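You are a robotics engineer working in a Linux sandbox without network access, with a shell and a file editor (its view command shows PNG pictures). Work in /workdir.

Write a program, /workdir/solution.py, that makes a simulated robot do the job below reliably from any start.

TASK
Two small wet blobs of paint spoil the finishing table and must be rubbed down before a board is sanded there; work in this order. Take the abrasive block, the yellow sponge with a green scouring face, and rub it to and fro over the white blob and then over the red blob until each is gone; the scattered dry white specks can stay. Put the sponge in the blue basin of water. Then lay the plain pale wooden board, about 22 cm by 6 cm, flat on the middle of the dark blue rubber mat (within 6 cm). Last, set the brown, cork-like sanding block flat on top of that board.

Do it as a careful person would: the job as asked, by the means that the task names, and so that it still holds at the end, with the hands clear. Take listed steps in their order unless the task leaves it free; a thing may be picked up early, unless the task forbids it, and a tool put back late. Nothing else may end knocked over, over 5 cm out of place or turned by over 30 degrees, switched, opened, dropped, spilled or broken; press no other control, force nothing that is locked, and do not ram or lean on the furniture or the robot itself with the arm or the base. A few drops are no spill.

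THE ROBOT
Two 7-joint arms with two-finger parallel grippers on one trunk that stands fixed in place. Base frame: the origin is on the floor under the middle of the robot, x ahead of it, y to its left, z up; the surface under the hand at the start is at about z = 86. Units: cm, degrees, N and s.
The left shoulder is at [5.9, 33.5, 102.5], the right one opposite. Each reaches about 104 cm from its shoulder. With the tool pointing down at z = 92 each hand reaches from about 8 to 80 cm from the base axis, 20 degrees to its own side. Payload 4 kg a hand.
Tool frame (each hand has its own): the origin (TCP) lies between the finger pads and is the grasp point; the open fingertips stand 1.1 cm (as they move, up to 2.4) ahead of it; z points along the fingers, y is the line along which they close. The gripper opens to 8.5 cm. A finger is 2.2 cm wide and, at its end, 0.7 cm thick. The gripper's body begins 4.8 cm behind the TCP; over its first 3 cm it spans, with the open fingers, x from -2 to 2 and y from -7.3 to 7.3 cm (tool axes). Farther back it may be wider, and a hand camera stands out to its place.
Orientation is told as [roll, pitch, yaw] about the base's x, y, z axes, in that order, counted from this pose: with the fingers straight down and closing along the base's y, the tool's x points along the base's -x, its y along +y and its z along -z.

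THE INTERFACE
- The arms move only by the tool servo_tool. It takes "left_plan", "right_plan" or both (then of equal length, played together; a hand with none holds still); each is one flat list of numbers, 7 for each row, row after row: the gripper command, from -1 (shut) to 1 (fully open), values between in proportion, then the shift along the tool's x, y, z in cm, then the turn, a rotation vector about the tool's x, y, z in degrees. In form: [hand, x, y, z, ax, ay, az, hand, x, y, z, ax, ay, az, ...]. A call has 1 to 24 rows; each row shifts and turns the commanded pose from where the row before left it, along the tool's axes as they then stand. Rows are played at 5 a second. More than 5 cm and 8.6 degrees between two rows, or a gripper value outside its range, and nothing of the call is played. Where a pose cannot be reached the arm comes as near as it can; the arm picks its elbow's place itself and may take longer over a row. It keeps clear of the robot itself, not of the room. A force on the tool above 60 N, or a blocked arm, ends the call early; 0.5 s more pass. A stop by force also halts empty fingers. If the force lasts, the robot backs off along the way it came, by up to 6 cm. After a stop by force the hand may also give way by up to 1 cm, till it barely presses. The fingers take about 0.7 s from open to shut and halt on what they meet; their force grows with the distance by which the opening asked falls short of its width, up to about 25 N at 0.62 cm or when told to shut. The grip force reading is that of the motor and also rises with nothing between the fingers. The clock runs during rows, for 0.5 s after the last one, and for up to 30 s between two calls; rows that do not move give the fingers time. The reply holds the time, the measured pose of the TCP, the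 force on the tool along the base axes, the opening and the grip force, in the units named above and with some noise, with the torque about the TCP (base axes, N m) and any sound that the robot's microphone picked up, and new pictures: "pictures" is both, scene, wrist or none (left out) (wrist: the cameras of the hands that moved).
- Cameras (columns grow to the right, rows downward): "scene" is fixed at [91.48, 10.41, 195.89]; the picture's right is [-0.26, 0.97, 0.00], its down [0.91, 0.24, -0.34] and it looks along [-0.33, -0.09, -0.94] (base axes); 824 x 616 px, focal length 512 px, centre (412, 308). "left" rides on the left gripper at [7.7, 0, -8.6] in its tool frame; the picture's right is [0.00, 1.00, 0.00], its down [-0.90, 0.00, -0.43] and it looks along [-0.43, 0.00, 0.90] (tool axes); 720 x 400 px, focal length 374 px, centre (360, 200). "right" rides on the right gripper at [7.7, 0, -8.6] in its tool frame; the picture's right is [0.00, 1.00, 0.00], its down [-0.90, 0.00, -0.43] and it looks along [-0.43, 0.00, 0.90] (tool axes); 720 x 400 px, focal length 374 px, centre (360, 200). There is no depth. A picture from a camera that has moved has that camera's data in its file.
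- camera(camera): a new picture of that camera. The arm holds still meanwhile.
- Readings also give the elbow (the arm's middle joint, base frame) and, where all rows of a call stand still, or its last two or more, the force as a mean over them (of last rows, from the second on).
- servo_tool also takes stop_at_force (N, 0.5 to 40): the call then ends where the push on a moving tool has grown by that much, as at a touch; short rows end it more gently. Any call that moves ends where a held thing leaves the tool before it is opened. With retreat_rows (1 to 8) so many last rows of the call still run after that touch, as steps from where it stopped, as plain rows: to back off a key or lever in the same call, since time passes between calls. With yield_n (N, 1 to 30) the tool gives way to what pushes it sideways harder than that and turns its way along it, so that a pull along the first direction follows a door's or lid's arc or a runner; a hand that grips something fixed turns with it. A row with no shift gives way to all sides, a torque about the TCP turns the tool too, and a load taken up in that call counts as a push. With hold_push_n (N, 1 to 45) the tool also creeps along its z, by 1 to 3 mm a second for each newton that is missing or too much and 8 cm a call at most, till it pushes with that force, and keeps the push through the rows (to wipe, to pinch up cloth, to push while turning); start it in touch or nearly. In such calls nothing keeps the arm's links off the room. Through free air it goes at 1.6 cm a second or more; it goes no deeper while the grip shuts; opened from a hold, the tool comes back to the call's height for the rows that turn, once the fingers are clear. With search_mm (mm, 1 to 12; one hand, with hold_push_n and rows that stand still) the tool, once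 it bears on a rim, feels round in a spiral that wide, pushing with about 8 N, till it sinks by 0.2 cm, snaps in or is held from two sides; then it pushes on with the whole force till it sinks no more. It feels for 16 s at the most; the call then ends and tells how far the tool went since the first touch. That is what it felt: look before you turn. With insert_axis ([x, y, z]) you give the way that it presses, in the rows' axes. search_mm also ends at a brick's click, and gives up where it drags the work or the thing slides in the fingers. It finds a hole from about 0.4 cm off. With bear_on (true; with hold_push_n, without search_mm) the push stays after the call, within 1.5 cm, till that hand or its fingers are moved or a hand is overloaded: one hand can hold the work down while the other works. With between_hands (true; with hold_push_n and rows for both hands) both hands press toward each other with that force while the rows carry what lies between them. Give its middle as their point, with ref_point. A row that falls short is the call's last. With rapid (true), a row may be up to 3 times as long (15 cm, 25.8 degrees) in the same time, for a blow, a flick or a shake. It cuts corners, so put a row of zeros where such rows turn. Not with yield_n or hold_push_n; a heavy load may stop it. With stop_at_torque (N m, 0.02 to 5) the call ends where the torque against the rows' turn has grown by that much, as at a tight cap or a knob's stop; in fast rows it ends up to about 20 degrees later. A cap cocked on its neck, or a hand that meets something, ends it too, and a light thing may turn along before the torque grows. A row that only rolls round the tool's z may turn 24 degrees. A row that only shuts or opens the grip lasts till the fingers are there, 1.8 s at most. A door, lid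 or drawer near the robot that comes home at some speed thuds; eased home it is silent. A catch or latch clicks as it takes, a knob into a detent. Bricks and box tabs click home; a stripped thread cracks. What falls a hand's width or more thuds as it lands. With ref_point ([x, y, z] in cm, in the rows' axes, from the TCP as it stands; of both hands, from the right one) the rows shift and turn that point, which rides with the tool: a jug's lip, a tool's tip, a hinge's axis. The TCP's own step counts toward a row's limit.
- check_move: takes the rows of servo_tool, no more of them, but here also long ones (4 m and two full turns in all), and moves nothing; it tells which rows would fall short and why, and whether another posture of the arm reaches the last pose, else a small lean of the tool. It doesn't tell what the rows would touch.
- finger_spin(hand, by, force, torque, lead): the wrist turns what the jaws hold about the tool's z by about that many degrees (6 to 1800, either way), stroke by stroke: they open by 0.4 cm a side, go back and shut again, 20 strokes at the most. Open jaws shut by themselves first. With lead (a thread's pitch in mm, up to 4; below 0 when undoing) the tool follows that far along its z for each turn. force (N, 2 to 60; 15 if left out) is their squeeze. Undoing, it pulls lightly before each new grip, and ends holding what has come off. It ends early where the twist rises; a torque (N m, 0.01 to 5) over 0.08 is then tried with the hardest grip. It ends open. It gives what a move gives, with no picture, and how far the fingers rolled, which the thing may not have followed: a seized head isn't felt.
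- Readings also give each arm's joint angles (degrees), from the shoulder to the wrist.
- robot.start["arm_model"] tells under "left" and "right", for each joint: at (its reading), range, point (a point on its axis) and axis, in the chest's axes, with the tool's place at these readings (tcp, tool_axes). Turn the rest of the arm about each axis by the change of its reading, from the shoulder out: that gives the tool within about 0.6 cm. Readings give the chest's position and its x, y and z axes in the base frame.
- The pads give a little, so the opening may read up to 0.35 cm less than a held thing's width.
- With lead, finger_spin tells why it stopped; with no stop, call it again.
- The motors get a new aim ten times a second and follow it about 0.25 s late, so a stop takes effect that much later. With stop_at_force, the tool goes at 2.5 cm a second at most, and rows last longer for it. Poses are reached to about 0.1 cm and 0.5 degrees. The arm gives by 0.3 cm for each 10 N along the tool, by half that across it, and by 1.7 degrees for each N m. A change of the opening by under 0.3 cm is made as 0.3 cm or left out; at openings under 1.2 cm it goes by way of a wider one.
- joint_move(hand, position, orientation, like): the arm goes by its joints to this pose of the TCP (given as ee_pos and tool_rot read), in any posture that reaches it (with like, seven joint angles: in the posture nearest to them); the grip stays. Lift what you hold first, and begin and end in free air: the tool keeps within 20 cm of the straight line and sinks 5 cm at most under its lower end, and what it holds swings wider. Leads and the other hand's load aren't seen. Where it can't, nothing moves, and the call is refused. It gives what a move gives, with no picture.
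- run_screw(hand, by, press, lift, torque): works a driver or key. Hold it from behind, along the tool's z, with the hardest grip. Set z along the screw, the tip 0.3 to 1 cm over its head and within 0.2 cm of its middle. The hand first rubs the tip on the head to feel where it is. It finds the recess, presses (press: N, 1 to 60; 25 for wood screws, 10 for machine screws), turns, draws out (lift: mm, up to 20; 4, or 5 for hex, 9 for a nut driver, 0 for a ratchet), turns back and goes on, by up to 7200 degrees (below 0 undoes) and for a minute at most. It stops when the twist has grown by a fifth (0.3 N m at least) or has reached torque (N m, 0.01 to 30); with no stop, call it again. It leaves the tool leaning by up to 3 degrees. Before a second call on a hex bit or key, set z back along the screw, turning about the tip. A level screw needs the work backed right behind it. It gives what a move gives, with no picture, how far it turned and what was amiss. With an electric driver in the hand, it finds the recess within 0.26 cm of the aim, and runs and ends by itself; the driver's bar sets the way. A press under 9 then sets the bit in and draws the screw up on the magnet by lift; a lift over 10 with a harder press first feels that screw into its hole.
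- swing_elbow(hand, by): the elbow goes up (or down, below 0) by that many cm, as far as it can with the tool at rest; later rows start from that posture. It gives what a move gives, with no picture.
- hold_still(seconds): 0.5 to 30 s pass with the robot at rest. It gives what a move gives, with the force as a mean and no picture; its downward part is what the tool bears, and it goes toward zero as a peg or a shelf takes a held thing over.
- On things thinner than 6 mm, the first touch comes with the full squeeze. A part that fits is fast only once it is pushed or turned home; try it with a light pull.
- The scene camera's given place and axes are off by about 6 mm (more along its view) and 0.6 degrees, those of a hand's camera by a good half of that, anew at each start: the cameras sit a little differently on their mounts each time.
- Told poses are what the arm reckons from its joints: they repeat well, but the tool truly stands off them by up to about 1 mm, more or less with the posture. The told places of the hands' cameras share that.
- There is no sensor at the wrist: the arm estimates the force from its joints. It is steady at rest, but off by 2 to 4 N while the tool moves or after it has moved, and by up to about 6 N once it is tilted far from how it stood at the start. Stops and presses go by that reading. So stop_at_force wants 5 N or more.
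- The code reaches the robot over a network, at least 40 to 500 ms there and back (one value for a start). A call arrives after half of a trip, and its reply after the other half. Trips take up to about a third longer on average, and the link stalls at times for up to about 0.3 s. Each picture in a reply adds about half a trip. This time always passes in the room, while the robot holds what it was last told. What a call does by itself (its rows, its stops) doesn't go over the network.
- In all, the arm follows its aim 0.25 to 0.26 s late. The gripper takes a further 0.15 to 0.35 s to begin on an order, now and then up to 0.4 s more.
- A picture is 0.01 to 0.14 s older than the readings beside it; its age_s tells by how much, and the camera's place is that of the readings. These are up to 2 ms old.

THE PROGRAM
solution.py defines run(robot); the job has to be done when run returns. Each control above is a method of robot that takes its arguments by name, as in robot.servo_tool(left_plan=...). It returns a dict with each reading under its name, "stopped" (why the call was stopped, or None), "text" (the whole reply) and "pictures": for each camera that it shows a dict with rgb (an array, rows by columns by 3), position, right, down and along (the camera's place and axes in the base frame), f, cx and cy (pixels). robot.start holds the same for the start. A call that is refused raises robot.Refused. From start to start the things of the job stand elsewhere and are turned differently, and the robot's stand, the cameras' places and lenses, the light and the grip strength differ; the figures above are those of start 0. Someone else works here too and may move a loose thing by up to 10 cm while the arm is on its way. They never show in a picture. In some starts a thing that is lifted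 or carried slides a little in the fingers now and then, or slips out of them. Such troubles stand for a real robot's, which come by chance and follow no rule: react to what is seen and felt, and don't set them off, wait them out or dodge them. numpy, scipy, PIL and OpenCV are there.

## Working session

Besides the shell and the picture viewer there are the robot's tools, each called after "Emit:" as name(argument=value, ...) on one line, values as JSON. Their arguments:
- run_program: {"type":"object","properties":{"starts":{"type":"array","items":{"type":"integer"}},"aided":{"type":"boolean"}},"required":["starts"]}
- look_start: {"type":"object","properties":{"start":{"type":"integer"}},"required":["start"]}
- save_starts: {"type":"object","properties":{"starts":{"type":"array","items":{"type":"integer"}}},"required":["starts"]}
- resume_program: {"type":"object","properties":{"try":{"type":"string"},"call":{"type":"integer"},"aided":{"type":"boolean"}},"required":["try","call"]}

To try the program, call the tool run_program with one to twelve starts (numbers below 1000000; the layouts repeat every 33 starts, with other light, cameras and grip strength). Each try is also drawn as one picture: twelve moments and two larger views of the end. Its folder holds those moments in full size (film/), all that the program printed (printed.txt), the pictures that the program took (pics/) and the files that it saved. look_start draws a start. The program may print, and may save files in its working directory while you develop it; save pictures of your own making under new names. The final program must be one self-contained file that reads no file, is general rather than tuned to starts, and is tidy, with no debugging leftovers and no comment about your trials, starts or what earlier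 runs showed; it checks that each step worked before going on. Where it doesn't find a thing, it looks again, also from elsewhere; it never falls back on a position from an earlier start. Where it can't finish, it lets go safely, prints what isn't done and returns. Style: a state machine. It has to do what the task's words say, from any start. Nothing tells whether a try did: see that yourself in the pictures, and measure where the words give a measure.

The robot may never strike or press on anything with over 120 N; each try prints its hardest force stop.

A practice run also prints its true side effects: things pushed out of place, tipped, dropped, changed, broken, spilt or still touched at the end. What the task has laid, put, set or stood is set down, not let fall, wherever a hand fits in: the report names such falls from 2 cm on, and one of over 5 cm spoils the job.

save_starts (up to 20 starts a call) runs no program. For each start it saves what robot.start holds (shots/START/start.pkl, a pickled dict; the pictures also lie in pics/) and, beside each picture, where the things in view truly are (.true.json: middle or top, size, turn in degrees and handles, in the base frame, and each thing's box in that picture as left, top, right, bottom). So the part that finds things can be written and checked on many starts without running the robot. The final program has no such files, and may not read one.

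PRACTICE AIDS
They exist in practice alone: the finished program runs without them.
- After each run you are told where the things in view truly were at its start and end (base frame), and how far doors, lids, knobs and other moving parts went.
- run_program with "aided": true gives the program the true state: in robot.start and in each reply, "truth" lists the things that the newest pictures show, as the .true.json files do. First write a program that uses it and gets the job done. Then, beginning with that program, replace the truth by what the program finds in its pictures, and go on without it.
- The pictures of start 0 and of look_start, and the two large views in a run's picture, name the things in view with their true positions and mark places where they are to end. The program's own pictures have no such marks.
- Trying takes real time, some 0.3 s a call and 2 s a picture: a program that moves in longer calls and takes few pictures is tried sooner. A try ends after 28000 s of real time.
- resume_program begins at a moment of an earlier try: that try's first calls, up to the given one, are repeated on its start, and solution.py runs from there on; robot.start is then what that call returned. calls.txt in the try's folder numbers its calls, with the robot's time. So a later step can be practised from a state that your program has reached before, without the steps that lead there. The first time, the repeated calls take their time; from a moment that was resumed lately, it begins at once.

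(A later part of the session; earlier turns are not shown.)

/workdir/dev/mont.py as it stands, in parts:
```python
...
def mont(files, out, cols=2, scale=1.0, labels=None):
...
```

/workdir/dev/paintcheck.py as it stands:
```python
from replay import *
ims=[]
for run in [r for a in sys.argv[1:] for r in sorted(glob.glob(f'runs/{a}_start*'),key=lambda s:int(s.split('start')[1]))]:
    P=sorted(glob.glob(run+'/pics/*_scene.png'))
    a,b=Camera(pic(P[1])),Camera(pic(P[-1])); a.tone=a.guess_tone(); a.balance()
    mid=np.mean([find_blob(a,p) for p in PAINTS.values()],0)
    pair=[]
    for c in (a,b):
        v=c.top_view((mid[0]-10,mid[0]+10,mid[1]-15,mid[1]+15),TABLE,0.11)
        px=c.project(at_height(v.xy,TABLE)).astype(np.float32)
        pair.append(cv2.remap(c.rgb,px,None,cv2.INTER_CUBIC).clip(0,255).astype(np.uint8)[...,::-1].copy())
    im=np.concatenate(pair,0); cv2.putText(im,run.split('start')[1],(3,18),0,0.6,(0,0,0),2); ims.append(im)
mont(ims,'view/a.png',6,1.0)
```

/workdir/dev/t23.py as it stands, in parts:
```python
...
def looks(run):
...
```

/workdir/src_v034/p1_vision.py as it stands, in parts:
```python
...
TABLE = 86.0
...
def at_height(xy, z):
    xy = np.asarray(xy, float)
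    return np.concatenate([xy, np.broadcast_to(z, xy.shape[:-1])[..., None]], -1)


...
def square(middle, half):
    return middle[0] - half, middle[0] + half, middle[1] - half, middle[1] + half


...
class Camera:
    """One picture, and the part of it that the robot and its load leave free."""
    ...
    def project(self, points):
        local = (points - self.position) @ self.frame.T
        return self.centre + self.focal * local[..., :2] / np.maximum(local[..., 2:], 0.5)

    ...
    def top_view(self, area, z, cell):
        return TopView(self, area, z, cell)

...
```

Emit:
run_program(starts=[3000,3001,3002,3003,3004,3005,3006,3007,3008,3009,3010,3011])

```text
start 3000: the program ran to its end; ended at 336 s after 140 calls; force stops 0; side effects: none; picture: runs/036_start3000/film.png
truly, at the start (base frame, cm): grout sponge middle [25.3, 8.8, 87.6]; water basin middle [62.8, 25.7, 90.0], turned 172.0 degrees; maple offcut middle [52.0, -22.0, 86.9], turned 180.0 degrees; sanding mat middle [86.5, -24.2, 86.2], turned 121.0 degrees; sanding block middle [32.9, -8.5, 87.5], turned 157.0 degrees; caulking gun trigger middle [37.5, -40.4, 87.8], turned to -0.0 degrees (shut 0.0, open 20.0); tack cloth middle [31.8, 29.6, 86.3], its own corners [[39.0, 38.6, 86.4], [23.4, 36.9, 86.3], [24.8, 21.2, 86.3], [40.4, 22.9, 86.4]], 100% lying open; caulking gun middle [36.3, -46.3, 88.1], turned 10.0 degrees
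truly, at the end (base frame, cm): grout sponge middle [61.6, 26.2, 88.0]; water basin middle [62.8, 25.7, 90.0], turned 172.0 degrees; maple offcut middle [86.4, -24.4, 87.3], turned -165.0 degrees; sanding mat middle [86.5, -24.2, 86.2], turned 121.0 degrees; sanding block middle [87.0, -24.6, 89.8], turned 15.0 degrees; caulking gun middle [36.3, -46.3, 88.1], turned 10.0 degrees; caulking gun trigger middle [37.5, -40.4, 87.8], turned to -0.0 degrees (shut 0.0, open 20.0); tack cloth middle [31.8, 29.6, 86.3], its own corners [[39.0, 38.6, 86.4], [23.4, 36.9, 86.3], [24.8, 21.2, 86.3], [40.4, 22.9, 86.4]], 100% lying open; nozzle cap middle [34.9, -69.9, 88.8], turned 10.0 degrees
truly, parts that move: caulking gun trigger turns from 0 (shut) to 20 (open) degrees: -0 at the start, -0 to -0 on the way, -0 at the end; plinth frame turns from -1 (shut) to 1 (open) degrees: -1 at the start, -1 to -1 on the way, -1 at the end
0 s: find_blobs
25 s: take_sponge
56 s: rub_white
132 s: rub_red
210 s: dunk_sponge
227 s: check_sponge
232 s: take_board
266 s: lay_board
278 s: check_board
283 s: take_block
312 s: set_block
332 s: check_block
The job is done.

start 3001: the program ran to its end; ended at 344 s after 139 calls; force stops 0; side effects: none; picture: runs/036_start3001/film.png
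truly, at the start (base frame, cm): grout sponge middle [33.9, 11.5, 87.6]; water basin middle [62.9, 31.6, 90.0], turned -27.0 degrees; maple offcut middle [57.9, -34.7, 86.9], turned 69.0 degrees; sanding mat middle [87.9, -11.7, 86.2], turned 95.0 degrees; sanding block middle [35.6, -8.5, 87.5], turned -67.0 degrees; caulking gun trigger middle [37.5, -35.4, 87.8], turned to -0.0 degrees (shut 0.0, open 20.0); tack cloth middle [31.8, 34.6, 86.3], its own corners [[39.0, 43.6, 86.4], [23.4, 41.9, 86.3], [24.8, 26.2, 86.3], [40.4, 27.9, 86.4]], 100% lying open; caulking gun middle [36.3, -41.3, 88.1], turned 10.0 degrees
truly, at the end (base frame, cm): grout sponge middle [62.6, 31.9, 88.0]; water basin middle [62.9, 31.6, 90.0], turned -27.0 degrees; maple offcut middle [88.1, -11.4, 87.3], turned 24.0 degrees; sanding mat middle [87.9, -11.7, 86.2], turned 95.0 degrees; sanding block middle [88.8, -11.9, 89.8], turned -157.0 degrees; caulking gun middle [36.3, -41.3, 88.1], turned 10.0 degrees; caulking gun trigger middle [37.5, -35.4, 87.8], turned to -0.0 degrees (shut 0.0, open 20.0); tack cloth middle [31.8, 34.6, 86.3], its own corners [[39.0, 43.6, 86.4], [23.4, 41.9, 86.3], [24.8, 26.2, 86.3], [40.4, 27.9, 86.4]], 100% lying open; nozzle cap middle [34.9, -64.9, 88.8], turned 10.0 degrees
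truly, parts that move: caulking gun trigger turns from 0 (shut) to 20 (open) degrees: -0 at the start, -0 to -0 on the way, -0 at the end; plinth frame turns from -1 (shut) to 1 (open) degrees: -1 at the start, -1 to -1 on the way, -1 at the end; spray bottle trigger turns from 0 (shut) to 20 (open) degrees: -0 at the start, -0 to -0 on the way, -0 at the end
0 s: find_blobs
28 s: take_sponge
60 s: rub_white
134 s: rub_red
213 s: dunk_sponge
231 s: check_sponge
235 s: take_board
271 s: lay_board
284 s: check_board
289 s: take_block
319 s: set_block
339 s: check_block
The job is done.

start 3002: the program ran to its end; ended at 398 s after 150 calls; force stops 0; side effects: none; picture: runs/036_start3002/film.png
truly, at the start (base frame, cm): grout sponge middle [26.7, 4.3, 87.6]; water basin middle [56.6, 30.0, 90.0], turned -87.0 degrees; maple offcut middle [59.0, -28.9, 86.9], turned 102.0 degrees; sanding mat middle [87.5, -13.1, 86.2], turned -96.0 degrees; sanding block middle [26.4, -14.5, 87.5], turned -166.0 degrees; tack cloth middle [31.8, 29.6, 86.3], its own corners [[39.0, 38.6, 86.4], [23.4, 36.9, 86.3], [24.8, 21.2, 86.3], [40.4, 22.9, 86.4]], 100% lying open; caulking gun trigger middle [37.5, -40.4, 87.8], turned to -0.0 degrees (shut 0.0, open 20.0); caulking gun middle [36.3, -46.3, 88.1], turned 10.0 degrees
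truly, at the end (base frame, cm): grout sponge middle [54.9, 29.6, 88.0]; water basin middle [56.6, 30.0, 90.0], turned -87.0 degrees; maple offcut middle [87.2, -13.2, 87.3], turned 147.0 degrees; sanding mat middle [87.5, -13.1, 86.2], turned -96.0 degrees; sanding block middle [87.6, -13.2, 89.8], turned -32.0 degrees; caulking gun middle [36.3, -46.3, 88.1], turned 10.0 degrees; caulking gun trigger middle [37.5, -40.4, 87.8], turned to -0.0 degrees (shut 0.0, open 20.0); tack cloth middle [31.8, 29.6, 86.3], its own corners [[39.0, 38.6, 86.4], [23.4, 36.9, 86.3], [24.8, 21.2, 86.3], [40.4, 22.9, 86.4]], 100% lying open; nozzle cap middle [34.9, -69.9, 88.8], turned 10.0 degrees
truly, parts that move: caulking gun trigger turns from 0 (shut) to 20 (open) degrees: -0 at the start, -0 to -0 on the way, -0 at the end; plinth frame turns from -1 (shut) to 1 (open) degrees: -1 at the start, -1 to -1 on the way, -1 at the end
0 s: find_blobs
29 s: take_sponge
64 s: rub_white
152 s: rub_red
244 s: dunk_sponge
264 s: check_sponge
270 s: take_board
309 s: lay_board
325 s: check_board
331 s: take_block
367 s: set_block
390 s: check_block
The job is done.

start 3003: the program ran to its end; ended at 352 s after 141 calls; force stops 0; side effects: none; picture: runs/036_start3003/film.png
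truly, at the start (base frame, cm): grout sponge middle [37.1, 2.9, 87.6]; water basin middle [63.9, 28.3, 90.0], turned -4.0 degrees; maple offcut middle [59.8, -21.8, 86.9], turned -120.0 degrees; sanding mat middle [87.0, -11.5, 86.2], turned 102.0 degrees; sanding block middle [34.2, -7.4, 87.5], turned 0.0 degrees; caulking gun trigger middle [37.5, -30.4, 87.8], turned to -0.0 degrees (shut 0.0, open 20.0); caulking gun middle [36.3, -36.3, 88.1], turned 10.0 degrees; tack cloth middle [31.8, 39.6, 86.3], its own corners [[39.0, 48.6, 86.4], [23.4, 46.9, 86.3], [24.8, 31.2, 86.3], [40.4, 32.9, 86.4]], 100% lying open
truly, at the end (base frame, cm): grout sponge middle [63.3, 28.9, 88.0]; water basin middle [63.9, 28.3, 90.0], turned -4.0 degrees; maple offcut middle [87.2, -11.7, 87.3], turned -165.0 degrees; sanding mat middle [87.0, -11.5, 86.2], turned 102.0 degrees; sanding block middle [87.1, -11.1, 89.8], turned 14.0 degrees; caulking gun middle [36.3, -36.3, 88.1], turned 10.0 degrees; tack cloth middle [31.8, 39.6, 86.3], its own corners [[39.0, 48.6, 86.4], [23.4, 46.9, 86.3], [24.8, 31.2, 86.3], [40.4, 32.9, 86.4]], 100% lying open; nozzle cap middle [34.9, -59.9, 88.8], turned 10.0 degrees; caulking gun trigger middle [37.5, -30.4, 87.8], turned to -0.0 degrees (shut 0.0, open 20.0)
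truly, parts that move: caulking gun trigger turns from 0 (shut) to 20 (open) degrees: -0 at the start, -0 to -0 on the way, -0 at the end; plinth frame turns from -1 (shut) to 1 (open) degrees: -1 at the start, -1 to -1 on the way, -1 at the end; spray bottle trigger turns from 0 (shut) to 20 (open) degrees: -0 at the start, -0 to -0 on the way, -0 at the end
0 s: find_blobs
26 s: take_sponge
60 s: rub_white
143 s: rub_red
223 s: dunk_sponge
240 s: check_sponge
245 s: take_board
280 s: lay_board
293 s: check_board
298 s: take_block
330 s: set_block
347 s: check_block
The job is done.

start 3004: the program ran to its end; ended at 359 s after 141 calls; force stops 0; side effects: none; picture: runs/036_start3004/film.png
truly, at the start (base frame, cm): grout sponge middle [26.1, 16.8, 87.6]; water basin middle [66.5, 18.4, 90.0], turned 176.0 degrees; maple offcut middle [52.0, -22.0, 86.9], turned 180.0 degrees; sanding mat middle [86.5, -23.6, 86.2], turned 111.0 degrees; sanding block middle [25.9, -12.1, 87.5], turned 142.0 degrees; caulking gun trigger middle [37.5, -40.4, 87.8], turned to -0.0 degrees (shut 0.0, open 20.0); tack cloth middle [31.8, 29.6, 86.3], its own corners [[39.0, 38.6, 86.4], [23.4, 36.9, 86.3], [24.8, 21.2, 86.3], [40.4, 22.9, 86.4]], 100% lying open; caulking gun middle [36.3, -46.3, 88.1], turned 10.0 degrees
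truly, at the end (base frame, cm): grout sponge middle [66.0, 18.4, 88.0]; water basin middle [66.5, 18.4, 90.0], turned 176.0 degrees; maple offcut middle [87.4, -23.6, 87.3], turned -165.0 degrees; sanding mat middle [86.5, -23.6, 86.2], turned 111.0 degrees; sanding block middle [87.2, -23.1, 89.8], turned 15.0 degrees; caulking gun middle [36.3, -46.3, 88.1], turned 10.0 degrees; caulking gun trigger middle [37.5, -40.4, 87.8], turned to -0.0 degrees (shut 0.0, open 20.0); tack cloth middle [31.8, 29.6, 86.3], its own corners [[39.0, 38.6, 86.4], [23.4, 36.9, 86.3], [24.8, 21.2, 86.3], [40.4, 22.9, 86.4]], 100% lying open; nozzle cap middle [34.9, -69.9, 88.8], turned 10.0 degrees
truly, parts that move: caulking gun trigger turns from 0 (shut) to 20 (open) degrees: -0 at the start, -0 to -0 on the way, -0 at the end; plinth frame turns from -1 (shut) to 1 (open) degrees: -1 at the start, -1 to -1 on the way, -1 at the end
0 s: find_blobs
27 s: take_sponge
59 s: rub_white
139 s: rub_red
218 s: dunk_sponge
238 s: check_sponge
243 s: take_board
278 s: lay_board
292 s: check_board
297 s: take_block
332 s: set_block
353 s: check_block
The job is done.

start 3005: the program ran to its end; ended at 397 s after 156 calls; force stops 0; side effects: none; picture: runs/036_start3005/film.png
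truly, at the start (base frame, cm): grout sponge middle [35.8, 18.7, 87.6]; water basin middle [66.0, 22.1, 90.0], turned -8.0 degrees; maple offcut middle [60.7, -19.8, 86.9], turned 88.0 degrees; sanding mat middle [90.0, -15.6, 86.2], turned 85.0 degrees; sanding block middle [30.2, 0.9, 87.5], turned -34.0 degrees; caulking gun trigger middle [37.5, -35.4, 87.8], turned to -0.0 degrees (shut 0.0, open 20.0); tack cloth middle [31.8, 34.6, 86.3], its own corners [[39.0, 43.6, 86.4], [23.4, 41.9, 86.3], [24.8, 26.2, 86.3], [40.4, 27.9, 86.4]], 100% lying open; caulking gun middle [36.3, -41.3, 88.1], turned 10.0 degrees
truly, at the end (base frame, cm): grout sponge middle [64.8, 22.2, 88.0]; water basin middle [66.0, 22.1, 90.0], turned -8.0 degrees; maple offcut middle [90.1, -15.5, 87.3], turned 34.0 degrees; sanding mat middle [90.0, -15.6, 86.2], turned 85.0 degrees; sanding block middle [90.8, -15.3, 89.8], turned -146.0 degrees; caulking gun middle [36.3, -41.3, 88.1], turned 10.0 degrees; caulking gun trigger middle [37.5, -35.4, 87.8], turned to -0.0 degrees (shut 0.0, open 20.0); tack cloth middle [31.8, 34.6, 86.3], its own corners [[39.0, 43.6, 86.4], [23.4, 41.9, 86.3], [24.8, 26.2, 86.3], [40.4, 27.9, 86.4]], 100% lying open; nozzle cap middle [34.9, -64.9, 88.8], turned 10.0 degrees
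truly, parts that move: caulking gun trigger turns from 0 (shut) to 20 (open) degrees: -0 at the start, -0 to -0 on the way, -0 at the end; plinth frame turns from -1 (shut) to 1 (open) degrees: -1 at the start, -1 to -1 on the way, -1 at the end
0 s: find_blobs
28 s: take_sponge
59 s: rub_white
136 s: rub_red
216 s: dunk_sponge
235 s: check_sponge
240 s: take_board
276 s: lay_board
  trouble: the board has left the hand
280 s: check_board
286 s: take_board
320 s: lay_board
334 s: check_board
340 s: take_block
372 s: set_block
391 s: check_block
The job is done.

start 3006: the program ran to its end; ended at 399 s after 160 calls; force stops 0; side effects: none; picture: runs/036_start3006/film.png
truly, at the start (base frame, cm): grout sponge middle [22.5, 15.3, 87.6]; water basin middle [59.1, 39.5, 90.0], turned 63.0 degrees; maple offcut middle [54.1, -26.4, 86.9], turned 93.0 degrees; sanding mat middle [86.4, -12.9, 86.2], turned -76.0 degrees; sanding block middle [29.1, 1.2, 87.5], turned -174.0 degrees; caulking gun trigger middle [37.5, -30.4, 87.8], turned to -0.0 degrees (shut 0.0, open 20.0); tack cloth middle [31.8, 39.6, 86.3], its own corners [[39.0, 48.6, 86.4], [23.4, 46.9, 86.3], [24.8, 31.2, 86.3], [40.4, 32.9, 86.4]], 100% lying open; caulking gun middle [36.3, -36.3, 88.1], turned 10.0 degrees
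truly, at the end (base frame, cm): grout sponge middle [58.5, 40.2, 88.0]; water basin middle [59.1, 39.5, 90.0], turned 63.0 degrees; maple offcut middle [87.7, -13.4, 87.3], turned 18.0 degrees; sanding mat middle [86.4, -12.9, 86.2], turned -76.0 degrees; sanding block middle [87.9, -12.8, 89.8], turned -163.0 degrees; caulking gun middle [36.3, -36.3, 88.1], turned 10.0 degrees; tack cloth middle [31.8, 39.6, 86.3], its own corners [[39.0, 48.6, 86.4], [23.4, 46.9, 86.3], [24.8, 31.2, 86.3], [40.4, 32.9, 86.4]], 100% lying open; nozzle cap middle [34.9, -59.9, 88.8], turned 10.0 degrees; caulking gun trigger middle [37.5, -30.4, 87.8], turned to -0.0 degrees (shut 0.0, open 20.0)
truly, parts that move: caulking gun trigger turns from 0 (shut) to 20 (open) degrees: -0 at the start, -0 to -0 on the way, -0 at the end; plinth frame turns from -1 (shut) to 1 (open) degrees: -1 at the start, -1 to -1 on the way, -1 at the end; spray bottle trigger turns from 0 (shut) to 20 (open) degrees: -0 at the start, -0 to -0 on the way, -0 at the end
0 s: find_blobs
26 s: take_sponge
56 s: rub_white
135 s: rub_red
213 s: dunk_sponge
232 s: check_sponge
237 s: take_board
279 s: lay_board
292 s: check_board
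297 s: take_block
330 s: stop_over
342 s: check_board
348 s: take_block
379 s: set_block
394 s: check_block
The job is done.

start 3007: the program ran to its end; ended at 419 s after 153 calls; force stops 0; side effects: none; picture: runs/036_start3007/film.png
truly, at the start (base frame, cm): grout sponge middle [35.7, 13.6, 87.6]; water basin middle [59.1, 24.9, 90.0], turned -172.0 degrees; maple offcut middle [57.0, -22.0, 86.9], turned 180.0 degrees; sanding mat middle [90.0, -14.6, 86.2], turned 71.0 degrees; sanding block middle [29.6, -3.7, 87.5], turned 127.0 degrees; tack cloth middle [36.8, 29.6, 86.3], its own corners [[44.0, 38.5, 86.4], [28.4, 36.8, 86.3], [29.8, 21.2, 86.3], [45.4, 22.9, 86.4]], 100% lying open; caulking gun trigger middle [42.5, -40.4, 87.8], turned to -0.0 degrees (shut 0.0, open 20.0); caulking gun middle [41.3, -46.3, 88.1], turned 10.0 degrees
truly, at the end (base frame, cm): grout sponge middle [59.6, 25.0, 88.0]; water basin middle [59.1, 24.9, 90.0], turned -172.0 degrees; maple offcut middle [89.9, -14.5, 87.3], turned -164.0 degrees; sanding mat middle [90.0, -14.6, 86.2], turned 71.0 degrees; sanding block middle [90.1, -13.5, 89.8], turned 16.0 degrees; caulking gun middle [41.3, -46.3, 88.1], turned 10.0 degrees; caulking gun trigger middle [42.5, -40.4, 87.8], turned to -0.0 degrees (shut 0.0, open 20.0); tack cloth middle [36.8, 29.6, 86.3], its own corners [[44.0, 38.5, 86.4], [28.4, 36.8, 86.3], [29.8, 21.2, 86.3], [45.4, 22.9, 86.4]], 100% lying open; nozzle cap middle [39.9, -69.9, 88.8], turned 10.0 degrees
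truly, parts that move: caulking gun trigger turns from 0 (shut) to 20 (open) degrees: -0 at the start, -0 to -0 on the way, -0 at the end; plinth frame turns from -1 (shut) to 1 (open) degrees: -1 at the start, -1 to -1 on the way, -1 at the end; spray bottle trigger turns from 0 (shut) to 20 (open) degrees: -0 at the start, -0 to -0 on the way, -0 at the end
0 s: find_blobs
29 s: take_sponge
62 s: rub_white
144 s: rub_red
270 s: dunk_sponge
291 s: check_sponge
296 s: take_board
335 s: lay_board
350 s: check_board
355 s: take_block
389 s: set_block
412 s: check_block
The job is done.

start 3008: the program ran to its end; ended at 386 s after 144 calls; force stops 0; side effects: none; picture: runs/036_start3008/film.png
truly, at the start (base frame, cm): grout sponge middle [24.4, 12.9, 87.6]; water basin middle [64.8, 28.2, 90.0], turned -12.0 degrees; maple offcut middle [70.3, -20.6, 86.9], turned -104.0 degrees; sanding mat middle [90.6, -11.7, 86.2], turned 94.0 degrees; sanding block middle [26.0, -5.8, 87.5], turned 110.0 degrees; tack cloth middle [31.8, 34.6, 86.3], its own corners [[39.0, 43.6, 86.4], [23.4, 41.9, 86.3], [24.8, 26.2, 86.3], [40.4, 27.9, 86.4]], 100% lying open; caulking gun trigger middle [37.5, -35.4, 87.8], turned to -0.0 degrees (shut 0.0, open 20.0)
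truly, at the end (base frame, cm): grout sponge middle [64.6, 29.4, 88.0]; water basin middle [64.8, 28.2, 90.0], turned -12.0 degrees; maple offcut middle [91.7, -11.2, 87.3], turned -149.0 degrees; sanding mat middle [90.6, -11.7, 86.2], turned 94.0 degrees; sanding block middle [91.7, -11.0, 89.8], turned 31.0 degrees; caulking gun middle [36.3, -41.3, 88.1], turned 10.0 degrees; caulking gun trigger middle [37.5, -35.4, 87.8], turned to -0.0 degrees (shut 0.0, open 20.0); tack cloth middle [31.8, 34.6, 86.3], its own corners [[39.0, 43.6, 86.4], [23.4, 41.9, 86.3], [24.8, 26.2, 86.3], [40.4, 27.9, 86.4]], 100% lying open; nozzle cap middle [34.9, -64.9, 88.8], turned 10.0 degrees
truly, parts that move: caulking gun trigger turns from 0 (shut) to 20 (open) degrees: -0 at the start, -0 to -0 on the way, -0 at the end; plinth frame turns from -1 (shut) to 1 (open) degrees: -1 at the start, -1 to -1 on the way, -1 at the end
0 s: find_blobs
27 s: take_sponge
63 s: rub_white
144 s: rub_red
236 s: dunk_sponge
257 s: check_sponge
264 s: take_board
300 s: lay_board
314 s: check_board
320 s: take_block
356 s: set_block
380 s: check_block
The job is done.

start 3009: the program ran to its end; ended at 409 s after 160 calls; force stops 0; side effects: none; picture: runs/036_start3009/film.png
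truly, at the start (base frame, cm): grout sponge middle [33.4, 14.7, 87.6]; water basin middle [65.8, 25.6, 90.0], turned -2.0 degrees; maple offcut middle [63.6, -26.5, 86.9], turned 79.0 degrees; sanding mat middle [87.1, -23.4, 86.2], turned -80.0 degrees; sanding block middle [38.6, -10.0, 87.5], turned 104.0 degrees; tack cloth middle [36.8, 29.6, 86.3], its own corners [[44.0, 38.5, 86.4], [28.4, 36.8, 86.3], [29.8, 21.2, 86.3], [45.4, 22.9, 86.4]], 100% lying open; caulking gun trigger middle [42.5, -40.4, 87.8], turned to -0.0 degrees (shut 0.0, open 20.0)
truly, at the end (base frame, cm): grout sponge middle [65.7, 24.9, 88.0]; water basin middle [65.8, 25.6, 90.0], turned -2.0 degrees; maple offcut middle [87.5, -23.5, 87.3], turned 19.0 degrees; sanding mat middle [87.1, -23.4, 86.2], turned -80.0 degrees; sanding block middle [87.5, -23.4, 89.8], turned 19.0 degrees; caulking gun middle [41.3, -46.3, 88.1], turned 10.0 degrees; caulking gun trigger middle [42.5, -40.4, 87.8], turned to -0.0 degrees (shut 0.0, open 20.0); tack cloth middle [36.8, 29.6, 86.3], its own corners [[44.0, 38.5, 86.4], [28.4, 36.8, 86.3], [29.8, 21.2, 86.3], [45.4, 22.9, 86.4]], 100% lying open; nozzle cap middle [39.9, -69.9, 88.8], turned 10.0 degrees
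truly, parts that move: caulking gun trigger turns from 0 (shut) to 20 (open) degrees: -0 at the start, -0 to -0 on the way, -0 at the end; plinth frame turns from -1 (shut) to 1 (open) degrees: -1 at the start, -1 to -1 on the way, -1 at the end
0 s: find_blobs
27 s: take_sponge
60 s: rub_white
141 s: rub_red
226 s: dunk_sponge
246 s: check_sponge
254 s: take_board
290 s: lay_board
304 s: check_board
309 s: take_block
342 s: set_block
  trouble: the sanding block has left the hand
347 s: check_board
352 s: take_block
384 s: set_block
404 s: check_block
The job is done.

start 3010: the program ran to its end; ended at 333 s after 140 calls; force stops 0; side effects: none; picture: runs/036_start3010/film.png
truly, at the start (base frame, cm): grout sponge middle [33.8, 12.2, 87.6]; water basin middle [63.1, 10.1, 90.0], turned -90.0 degrees; maple offcut middle [65.2, -35.0, 86.9], turned -117.0 degrees; sanding mat middle [90.4, -19.2, 86.2], turned -81.0 degrees; sanding block middle [37.9, -9.4, 87.5], turned 68.0 degrees; caulking gun trigger middle [37.5, -40.4, 87.8], turned to -0.0 degrees (shut 0.0, open 20.0); tack cloth middle [31.8, 29.6, 86.3], its own corners [[39.0, 38.6, 86.4], [23.4, 36.9, 86.3], [24.8, 21.2, 86.3], [40.4, 22.9, 86.4]], 100% lying open; caulking gun middle [36.3, -46.3, 88.1], turned 10.0 degrees
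truly, at the end (base frame, cm): grout sponge middle [63.5, 9.7, 88.0]; water basin middle [63.2, 10.1, 90.0], turned -90.0 degrees; maple offcut middle [90.5, -19.6, 87.3], turned -162.0 degrees; sanding mat middle [90.4, -19.2, 86.2], turned -81.0 degrees; sanding block middle [90.7, -19.8, 89.8], turned 18.0 degrees; caulking gun middle [36.3, -46.3, 88.1], turned 10.0 degrees; caulking gun trigger middle [37.5, -40.4, 87.8], turned to -0.0 degrees (shut 0.0, open 20.0); tack cloth middle [31.8, 29.6, 86.3], its own corners [[39.0, 38.6, 86.4], [23.4, 36.9, 86.3], [24.8, 21.2, 86.3], [40.4, 22.9, 86.4]], 100% lying open; nozzle cap middle [34.9, -69.9, 88.8], turned 10.0 degrees
truly, parts that move: caulking gun trigger turns from 0 (shut) to 20 (open) degrees: -0 at the start, -0 to -0 on the way, -0 at the end; plinth frame turns from -1 (shut) to 1 (open) degrees: -1 at the start, -1 to -1 on the way, -1 at the end; leveling leg screw turns from -432 (shut) to 432 (open) degrees: -360 at the start, -360 to -360 on the way, -360 at the end
0 s: find_blobs
27 s: take_sponge
57 s: rub_white
126 s: rub_red
206 s: dunk_sponge
225 s: check_sponge
230 s: take_board
264 s: lay_board
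277 s: check_board
282 s: take_block
310 s: set_block
328 s: check_block
The job is done.

start 3011: the program ran to its end; ended at 395 s after 141 calls; force stops 0; side effects: none; picture: runs/036_start3011/film.png
truly, at the start (base frame, cm): grout sponge middle [28.0, 19.9, 87.6]; water basin middle [67.0, 33.5, 90.0], turned -94.0 degrees; maple offcut middle [59.9, -31.2, 86.9], turned 85.0 degrees; sanding mat middle [81.7, -13.5, 86.2], turned 96.0 degrees; sanding block middle [26.7, -6.8, 87.5], turned 97.0 degrees; caulking gun trigger middle [37.5, -35.4, 87.8], turned to -0.0 degrees (shut 0.0, open 20.0); tack cloth middle [31.8, 34.6, 86.3], its own corners [[39.0, 43.6, 86.4], [23.4, 41.9, 86.3], [24.8, 26.2, 86.3], [40.4, 27.9, 86.4]], 100% lying open; caulking gun middle [36.3, -41.3, 88.1], turned 10.0 degrees
truly, at the end (base frame, cm): grout sponge middle [66.6, 33.2, 88.0]; water basin middle [67.0, 33.5, 90.0], turned -94.0 degrees; maple offcut middle [81.6, -13.3, 87.3], turned 41.0 degrees; sanding mat middle [81.7, -13.5, 86.2], turned 96.0 degrees; sanding block middle [81.5, -12.9, 89.8], turned 40.0 degrees; caulking gun middle [36.3, -41.3, 88.1], turned 10.0 degrees; caulking gun trigger middle [37.5, -35.4, 87.8], turned to -0.0 degrees (shut 0.0, open 20.0); tack cloth middle [31.8, 34.6, 86.3], its own corners [[39.0, 43.6, 86.4], [23.4, 41.9, 86.3], [24.8, 26.2, 86.3], [40.4, 27.9, 86.4]], 100% lying open; nozzle cap middle [34.9, -64.9, 88.8], turned 10.0 degrees
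truly, parts that move: caulking gun trigger turns from 0 (shut) to 20 (open) degrees: -0 at the start, -0 to -0 on the way, -0 at the end; plinth frame turns from -1 (shut) to 1 (open) degrees: -1 at the start, -1 to -1 on the way, -1 at the end
0 s: find_blobs
29 s: take_sponge
64 s: rub_white
149 s: rub_red
238 s: dunk_sponge
262 s: check_sponge
271 s: take_board
312 s: lay_board
327 s: check_board
332 s: take_block
367 s: set_block
389 s: check_block
The job is done.
```

```bash
cd /workdir && python3 dev/paintcheck.py 036 && cp view/a.png view/paint036.png && cat dev/t27.py && ls runs/036_start3005 runs/036_start3005/film
```

```text
from t23 import *
ims=[]
for run in sys.argv[1:]:
  for p,k,last,m,heading,d in looks('runs/'+run):
    c=Camera.__new__(Camera); c.__dict__.update(d); c.rgb=c.rgb.astype(np.float32)
    v=c.top_view(square(m,9),TABLE,0.06)
    im=cv2.remap(c.rgb,c.project(at_height(v.xy,TABLE)).astype(np.float32),None,cv2.INTER_CUBIC).clip(0,255).astype(np.uint8)[...,::-1].copy()
    class TR: length,width,corner=21,11,2
    P=paint_left(c,PAINTS[k],m); P=P[gap_to(TR,[*m,heading],P)<0]
    a=axes(heading)[0]*140; cv2.line(im,(int(150+a[1]*.8),int(150+a[0]*.8)),(int(150+a[1]),int(150+a[0])),(0,0,0),1)
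    print(p,k,len(P),'heading',round(heading),'left at',np.median(P,0)-m if len(P) else None,'cam z',c.position[2].round(1))
    cv2.putText(im,f'{run[9:]} {p.split("/")[-1][:3]} {k} n{len(P)}',(2,14),0,0.5,(0,0,0),1); ims.append(im)
mont(ims,'view/a.png',5,1.0)
runs/036_start3005:
calls.txt
film
film.png
pics
printed.txt
solution.py

runs/036_start3005/film:
00_0s.png
01_22s.png
02_55s.png
03_79s.png
04_101s.png
05_136s.png
06_185s.png
07_229s.png
08_274s.png
09_305s.png
10_373s.png
11_397s.png
```

View /workdir/view/paint036.png

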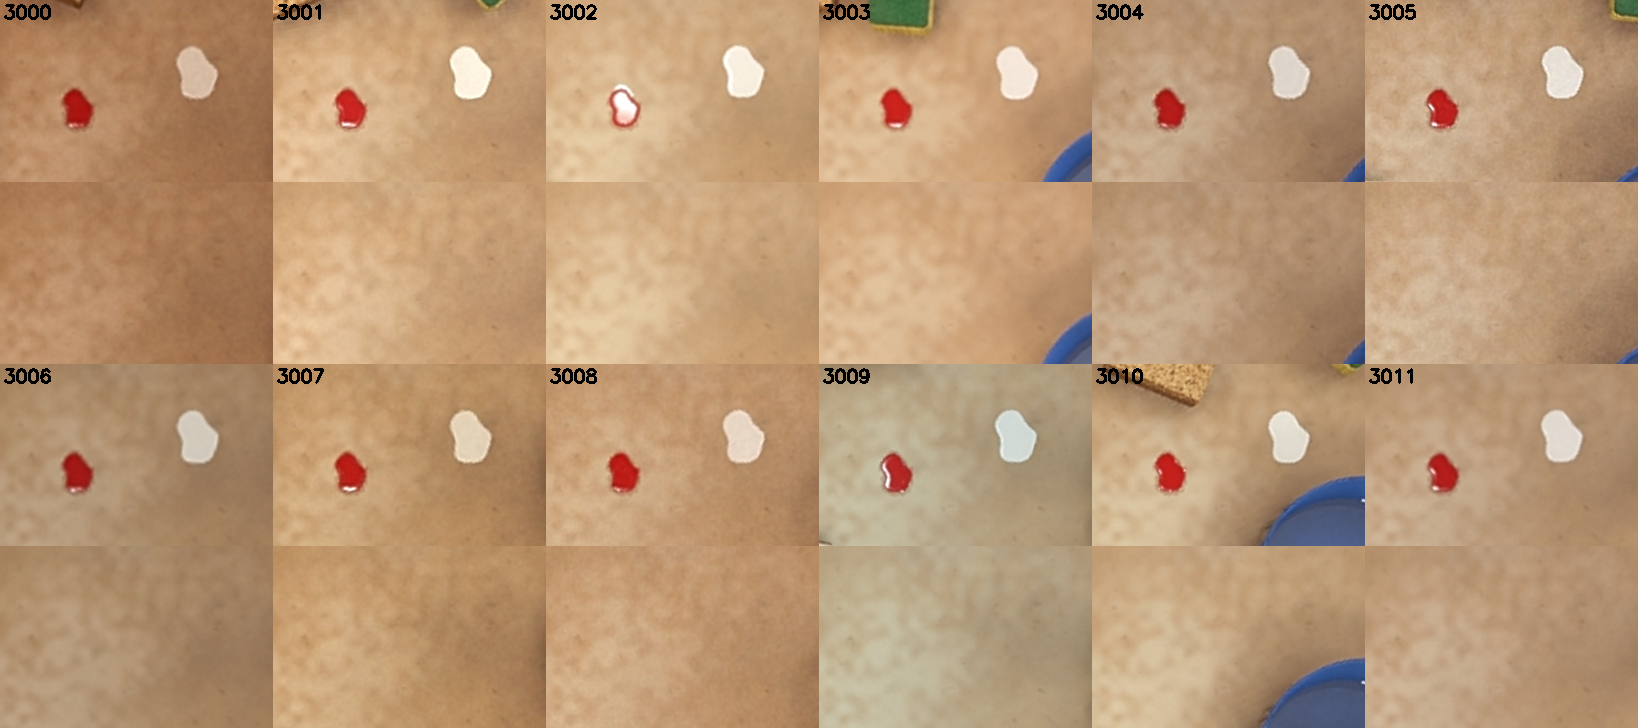

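View /workdir/runs/036_start3005/film.png

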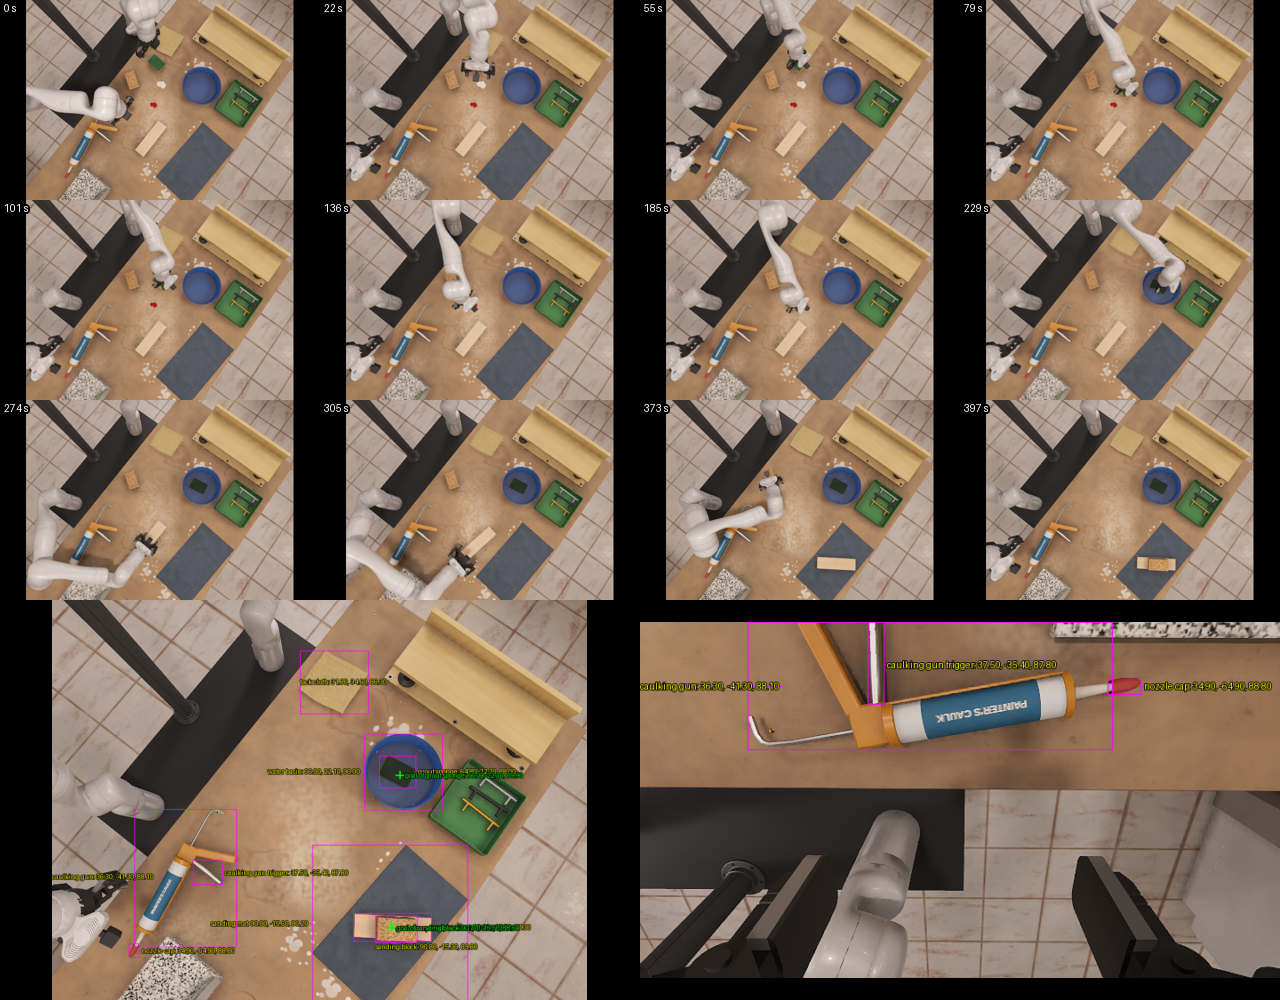

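```bash
cd /workdir && cat > dev/t28.py <<'EOF'
from t23 import *
ims=[]
for run in sorted(glob.glob(f'runs/{sys.argv[1]}_start*')):
  L={}
  n=Counter()
  for p,k,last,m,heading,d in looks(run):
    L[k]=(p,m,heading,d); n[k]+=1
  for k,(p,m,heading,d) in L.items():
    c=Camera.__new__(Camera); c.__dict__.update(d); c.rgb=c.rgb.astype(np.float32)
    v=c.top_view(square(m,8),TABLE,0.06)
    im=cv2.remap(c.rgb,c.project(at_height(v.xy,TABLE)).astype(np.float32),None,cv2.INTER_CUBIC).clip(0,255).astype(np.uint8)[...,::-1].copy()
    cv2.putText(im,f'{run.split("start")[1]} {k} looks {n[k]}',(2,14),0,0.5,(0,0,0),1); ims.append(im)
mont(ims,'view/a.png',6,1.0)
EOF
python3 dev/t28.py 036
```

```text
(no output)
```

View /workdir/view/a.png

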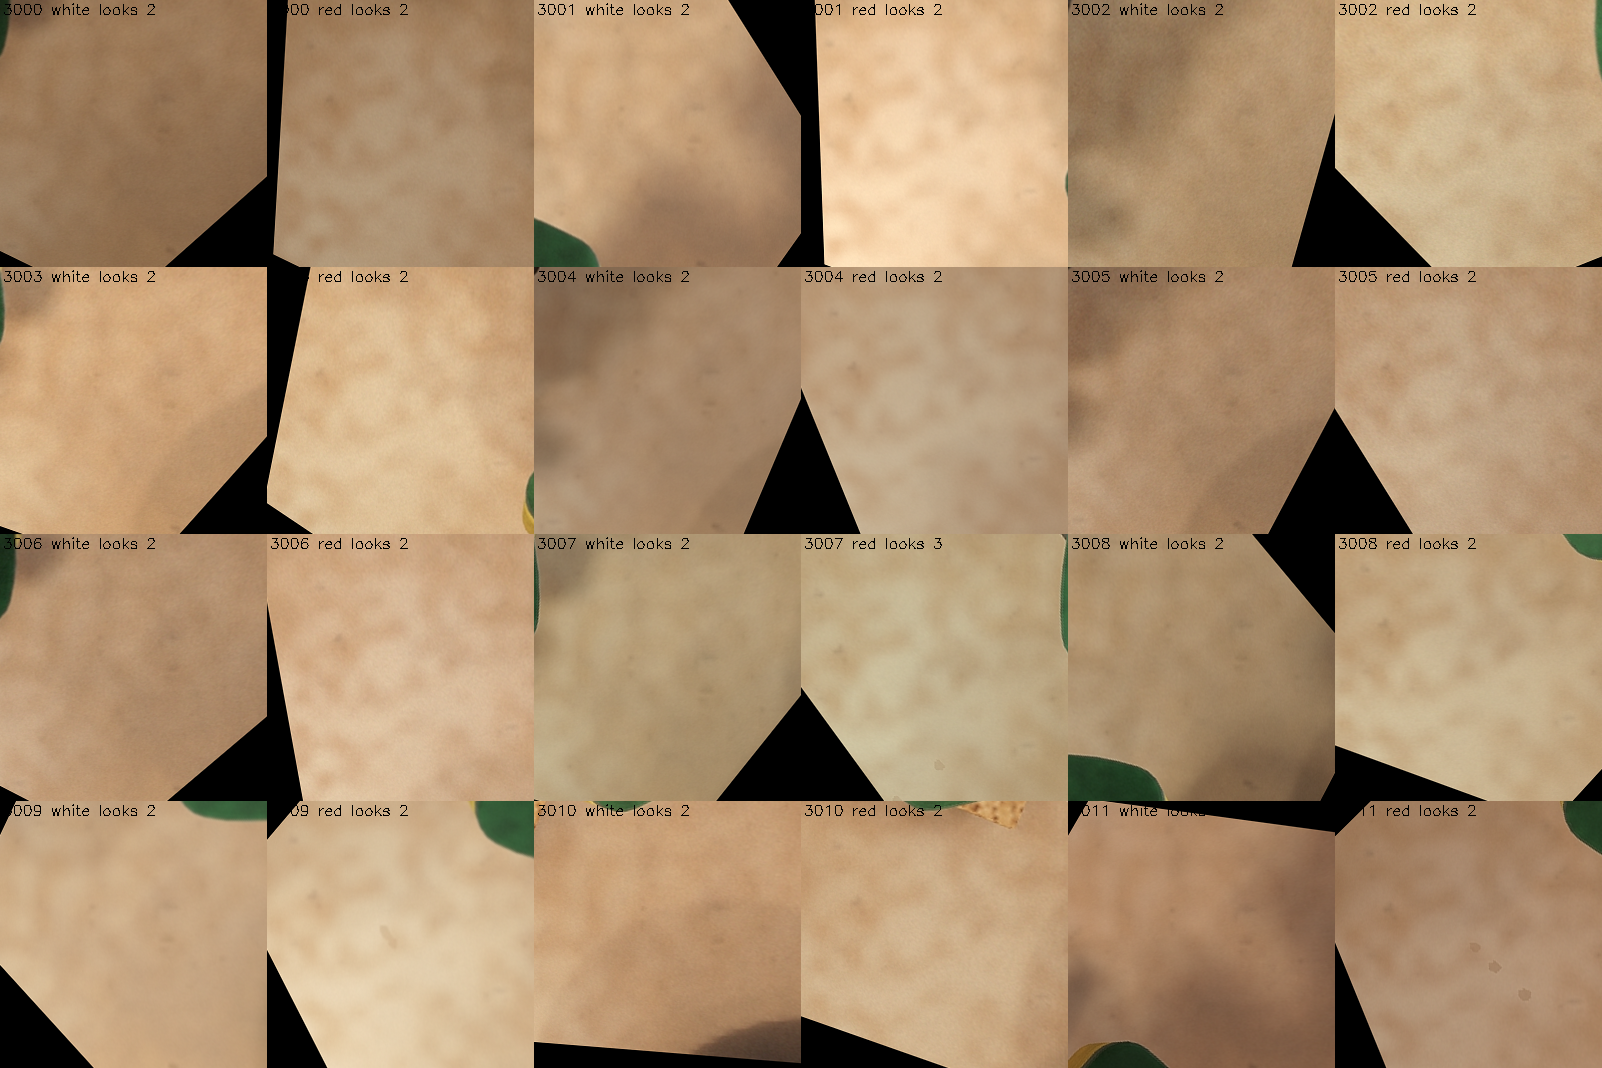

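```bash
cd /workdir && python3 dev/t27.py 036_start3007 036_start3009 036_start3011 && cp view/a.png view/b.png && grep -n "def rub" -A75 solution.py | sed -n 1,170p
```

```text
runs/036_start3007/pics/050_left.png white 10 heading -16 left at [0.51 0.27] cam z 108.6
runs/036_start3007/pics/068_left.png white 0 heading -16 left at None cam z 108.6
runs/036_start3007/pics/089_left.png red 44 heading 14 left at [2.12 0.79] cam z 108.6
runs/036_start3007/pics/107_left.png red 37 heading 14 left at [5.9  0.23] cam z 108.6
runs/036_start3007/pics/123_left.png red 0 heading 14 left at None cam z 108.7
runs/036_start3009/pics/049_left.png white 0 heading -115 left at None cam z 108.6
runs/036_start3009/pics/069_left.png white 0 heading -115 left at None cam z 108.6
runs/036_start3009/pics/090_left.png red 7 heading -130 left at [-0.26 -0.82] cam z 108.7
runs/036_start3009/pics/108_left.png red 0 heading -130 left at None cam z 108.7
runs/036_start3011/pics/053_left.png white 0 heading -120 left at None cam z 108.6
runs/036_start3011/pics/071_left.png white 0 heading -120 left at None cam z 108.6
runs/036_start3011/pics/092_left.png red 17 heading -135 left at [0.79 0.37] cam z 108.6
runs/036_start3011/pics/111_left.png red 0 heading -135 left at None cam z 108.7
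1398:    def rub(self, colour):
1399-        """Rubs over a blob, looks, and rubs again while any of it is left."""
1400-        body, hand, middle = self.body, self.hand, self.blobs[colour]
1401-        self.glance(BLOCK, BOARD, MAT, BASIN)
1402-        now, routes, sequels, extra = body.pose[hand], [], [], []
1403-        for turn in TURNS:
1404-            down = grip_pose(SPONGE, middle, TABLE, now[3] + turn, now[4])
1405-            strokes = self.free_strokes(down, colour)
1406-            for carry, side in lattice(CARRIES, [-1, 1]):
1407-                over = raised(down, carry)
1408-                routes.append([now, self.lifted(carry), over, down, *shifted(down, strokes[CORNERS]), down, over,
1409-                               side_look(middle, TABLE, *down[3:], side)])
1410-                sequels.append(self.sponge_keys(routes[-1][-1], self.wet_stops()[1:], down[3]))
1411-                extra.append(HEIGHT_COST * carry + 4 * (1 - np.abs(strokes).sum() / np.abs(STROKES).sum()))
1412-        route = routes[self.choose_onward(routes, extra, np.array(sequels), colour)]
1413-        over, down, look = route[2], route[3], route[-1]
1414-        body.glide(hand, *route[1:3], pace=2.0)
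1415-        left = ()
1416-        for round_number in range(5):
1417-            shift = self.shift_for(left, colour, over, down) if len(left) else 0.0
1418-            body.glide(hand, over + shift, pace=2.0)
1419-            pressed = self.press_sponge(down + shift)
1420-            body.glide(hand, *shifted(pressed, np.tile(self.free_strokes(pressed, colour), (2, 1))), pace=1.6)
1421-            body.glide(hand, over + shift, pace=1.5)
1422-            body.glide(hand, look, pace=2.0)
1423-            left = self.wet_paint(colour, down[3])
1424-            if round_number and not len(left):
1425-                break
1426-        if len(left) > 80:
1427-            raise Trouble(f"some {colour} paint is still there")
1428-        del self.blobs[colour]
1429-        self.done.add(colour)
1430-
1431-    def shift_for(self, left, colour, over, down):
1432-        """A shift within reach that sets an end of the sponge, not its pinched middle, on the paint that is left."""
1433-        offsets = np.median(left, axis=0) - self.blobs[colour] + np.outer([-3.0, 3.0], axes(down[3])[0])
1434-        lengths = np.linalg.norm(offsets, axis=1)
1435-        shifts = np.pad(offsets * 3.5 / np.maximum(lengths, 3.5)[:, None], ((0, 1), (0, 3)))
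1436-        routes = [[self.body.pose[self.hand], over + shift, down + shift,
1437-                   *shifted(down + shift, self.free_strokes(down + shift, colour)[CORNERS])] for shift in shifts]
1438-        return shifts[self.choose_onward(routes, np.append(lengths / 4, 3.0), rubbing=colour)]
1439-
1440-    def wet_paint(self, colour, heading):
1441-        """The points in the sponge's track that show the paint, other than dry specks and things."""
1442-        middle = self.blobs[colour]
1443-        points = paint_left(self.body.picture(self.hand), PAINTS[colour], middle)
1444-        if points is None:
1445-            raise Trouble(f"the place of the {colour} blob is hidden")
1446-        keep = gap_to(TRACK, [*middle, heading], points) < 0
1447-        keep &= np.linalg.norm(points[:, None] - self.specks[colour][::5], axis=-1).min(1, initial=np.inf) > 0.9
1448-        for thing, place in self.places.items():
1449-            if thing is not SPONGE:
1450-                keep &= gap_to(thing, place, points) > 2 + thing.height
1451-        return points[keep]
1452-
1453-    # ---- states
1454-
1455-    def find_blobs(self):
1456-        """Finds the blobs, measures them from close by and sets the scene camera right by them."""
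1457-        scene = self.survey()
1458-        rough = {colour: find_blob(scene, paint) for colour, paint in PAINTS.items()}
1459-        seen = [xy for xy in rough.values() if xy is not None]
1460-        camera, offsets = self.peek(np.mean(seen, axis=0), 30) if seen else None, []
1461-        for colour, paint in PAINTS.items():
1462-            near, found = rough[colour], None
1463-            if near is not None:
1464-                found = blob_and_specks(camera, paint, near) or blob_and_specks(self.peek(near, 26), paint, near)
1465-            if found is None:
1466-                found = self.search(f"{colour} blob", partial(blob_and_specks, paint=paint))
1467-            else:
1468-                offsets.append(found[0] - near)
1469-            self.blobs[colour], self.specks[colour] = found
1470-        if offsets:
1471-            self.body.scene_offset[:2] += np.mean(offsets, axis=0)
1472-        return self.take_sponge
1473-
--
1481:    def rub_white(self):
1482-        self.rub("white")
1483-        return self.rub_red
1484-
1485:    def rub_red(self):
1486-        self.rub("red")
1487-        return self.dunk_sponge
1488-
1489-    def dunk_sponge(self):
1490-        body, hand = self.body, self.hand
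1491-        self.glance(BASIN)
1492-        for _ in range(3):
1493-            now = body.pose[hand]
1494-            routes = [[now, *self.sponge_keys(now, self.wet_stops(), now[3] + turn)] for turn in TURNS]
1495-            route = routes[self.choose_onward(routes, np.abs(TURNS) / 200)]
1496-            body.glide(hand, route[1], pace=2.0)
1497-            body.glide(hand, route[2], pace=2.0)
1498-            if self.look_at(BASIN) < 2.0:
1499-                break
1500-        down = grip_pose(SPONGE, self.places[BASIN], BASIN_FLOOR, *route[2][3:])
1501-        body.glide(hand, raised(down, route[2][2] - down[2]), pace=1.5)
1502-        self.set_down(down[2], 7.6)
1503-        body.glide(hand, raised(down, route[2][2] - down[2]), pace=1.2)
1504-        body.release(hand)
1505-        return self.check_sponge
1506-
1507-    def check_sponge(self):
1508-        scene = self.survey(BASIN)
1509-        basin = self.places[BASIN]
1510-        if not sponge_in_basin(scene, basin) and not sponge_in_basin(self.peek(basin[:2], 34), basin):
1511-            return self.take_sponge
1512-        self.places.pop(SPONGE, None)
1513-        self.done.add(SPONGE)
1514-        return self.take_board
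1515-
1516-    def board_is_on_mat(self):
1517-        return distance(self.places[BOARD], self.places[MAT]) < 4.8
1518-
1519-    def block_is_on_board(self, inset):
1520-        return gap_to(BOARD, self.places[BOARD], self.places[BLOCK][:2]) < -inset
1521-
1522-    def board_cost(self, heading):
1523-        """How awkward it is to bring the block to a board that lies in this direction."""
1524-        return self.block_costs[round(heading / 15) % 12]
1525-
1526-    def block_cost(self, heading):
1527-        return crossing_cost(heading, self.places[BOARD][2])
1528-
1529-    def take_board(self):
1530-        self.survey(BOARD, MAT, BLOCK)
1531-        middle, base = self.places[MAT], TABLE + MAT.height
1532-        if self.block_is_on_board(-1.0):
1533-            self.take_for(BLOCK, middle, base + BOARD.height, lambda heading: 0.0, in_the_way=True)
1534-            return self.stop_over
1535-        self.block_costs[:] = 6.0
1536-        for plan in self.haul_plans(BLOCK, self.places[BLOCK], middle, base + BOARD.height, lambda heading: 0.0, 250):
1537-            sector = round(plan.route[-1, 3] / 15) % 12
1538-            self.block_costs[sector] = min(self.block_costs[sector], plan.cost)
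1539-        return self.lay_board if self.take_for(BOARD, middle, base, self.board_cost) else self.stop_over
1540-
1541-    def carry_routes(self, thing, xy, base, heading_cost):
1542-        """Routes that take the load down on a point, and what each costs beyond the motion."""
1543-        now, routes, extra = self.body.pose[self.hand], [], []
1544-        for turn, carry in lattice(TURNS, CARRIES):
1545-            end = grip_pose(thing, xy, base, now[3] + turn, now[4])
1546-            routes.append([now, self.lifted(carry), raised(end, TABLE + carry - base), end])
1547-            extra.append(HEIGHT_COST * carry + heading_cost(end[3]))
1548-        return routes, np.array(extra)
1549-
1550-    def lay(self, thing, end, base):
1551-        """Sets the load down in the pose `end` and draws back from it."""
1552-        self.set_down(end[2])
1553-        self.places[thing] = end[[0, 1, 3]]
1554-        self.body.glide(self.hand, look_pose(thing, self.places[thing], base, *end[3:]))
1555-
1556-    def stop_over(self):
1557-        body, hand, thing = self.body, self.hand, self.body.load[self.hand]
1558-        routes, extra = self.carry_routes(thing, self.stopover, TABLE,
1559-                                          lambda heading: crossing_cost(heading, self.stopover[2]))
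1560-        route = routes[self.choose_onward(routes, extra)]
```

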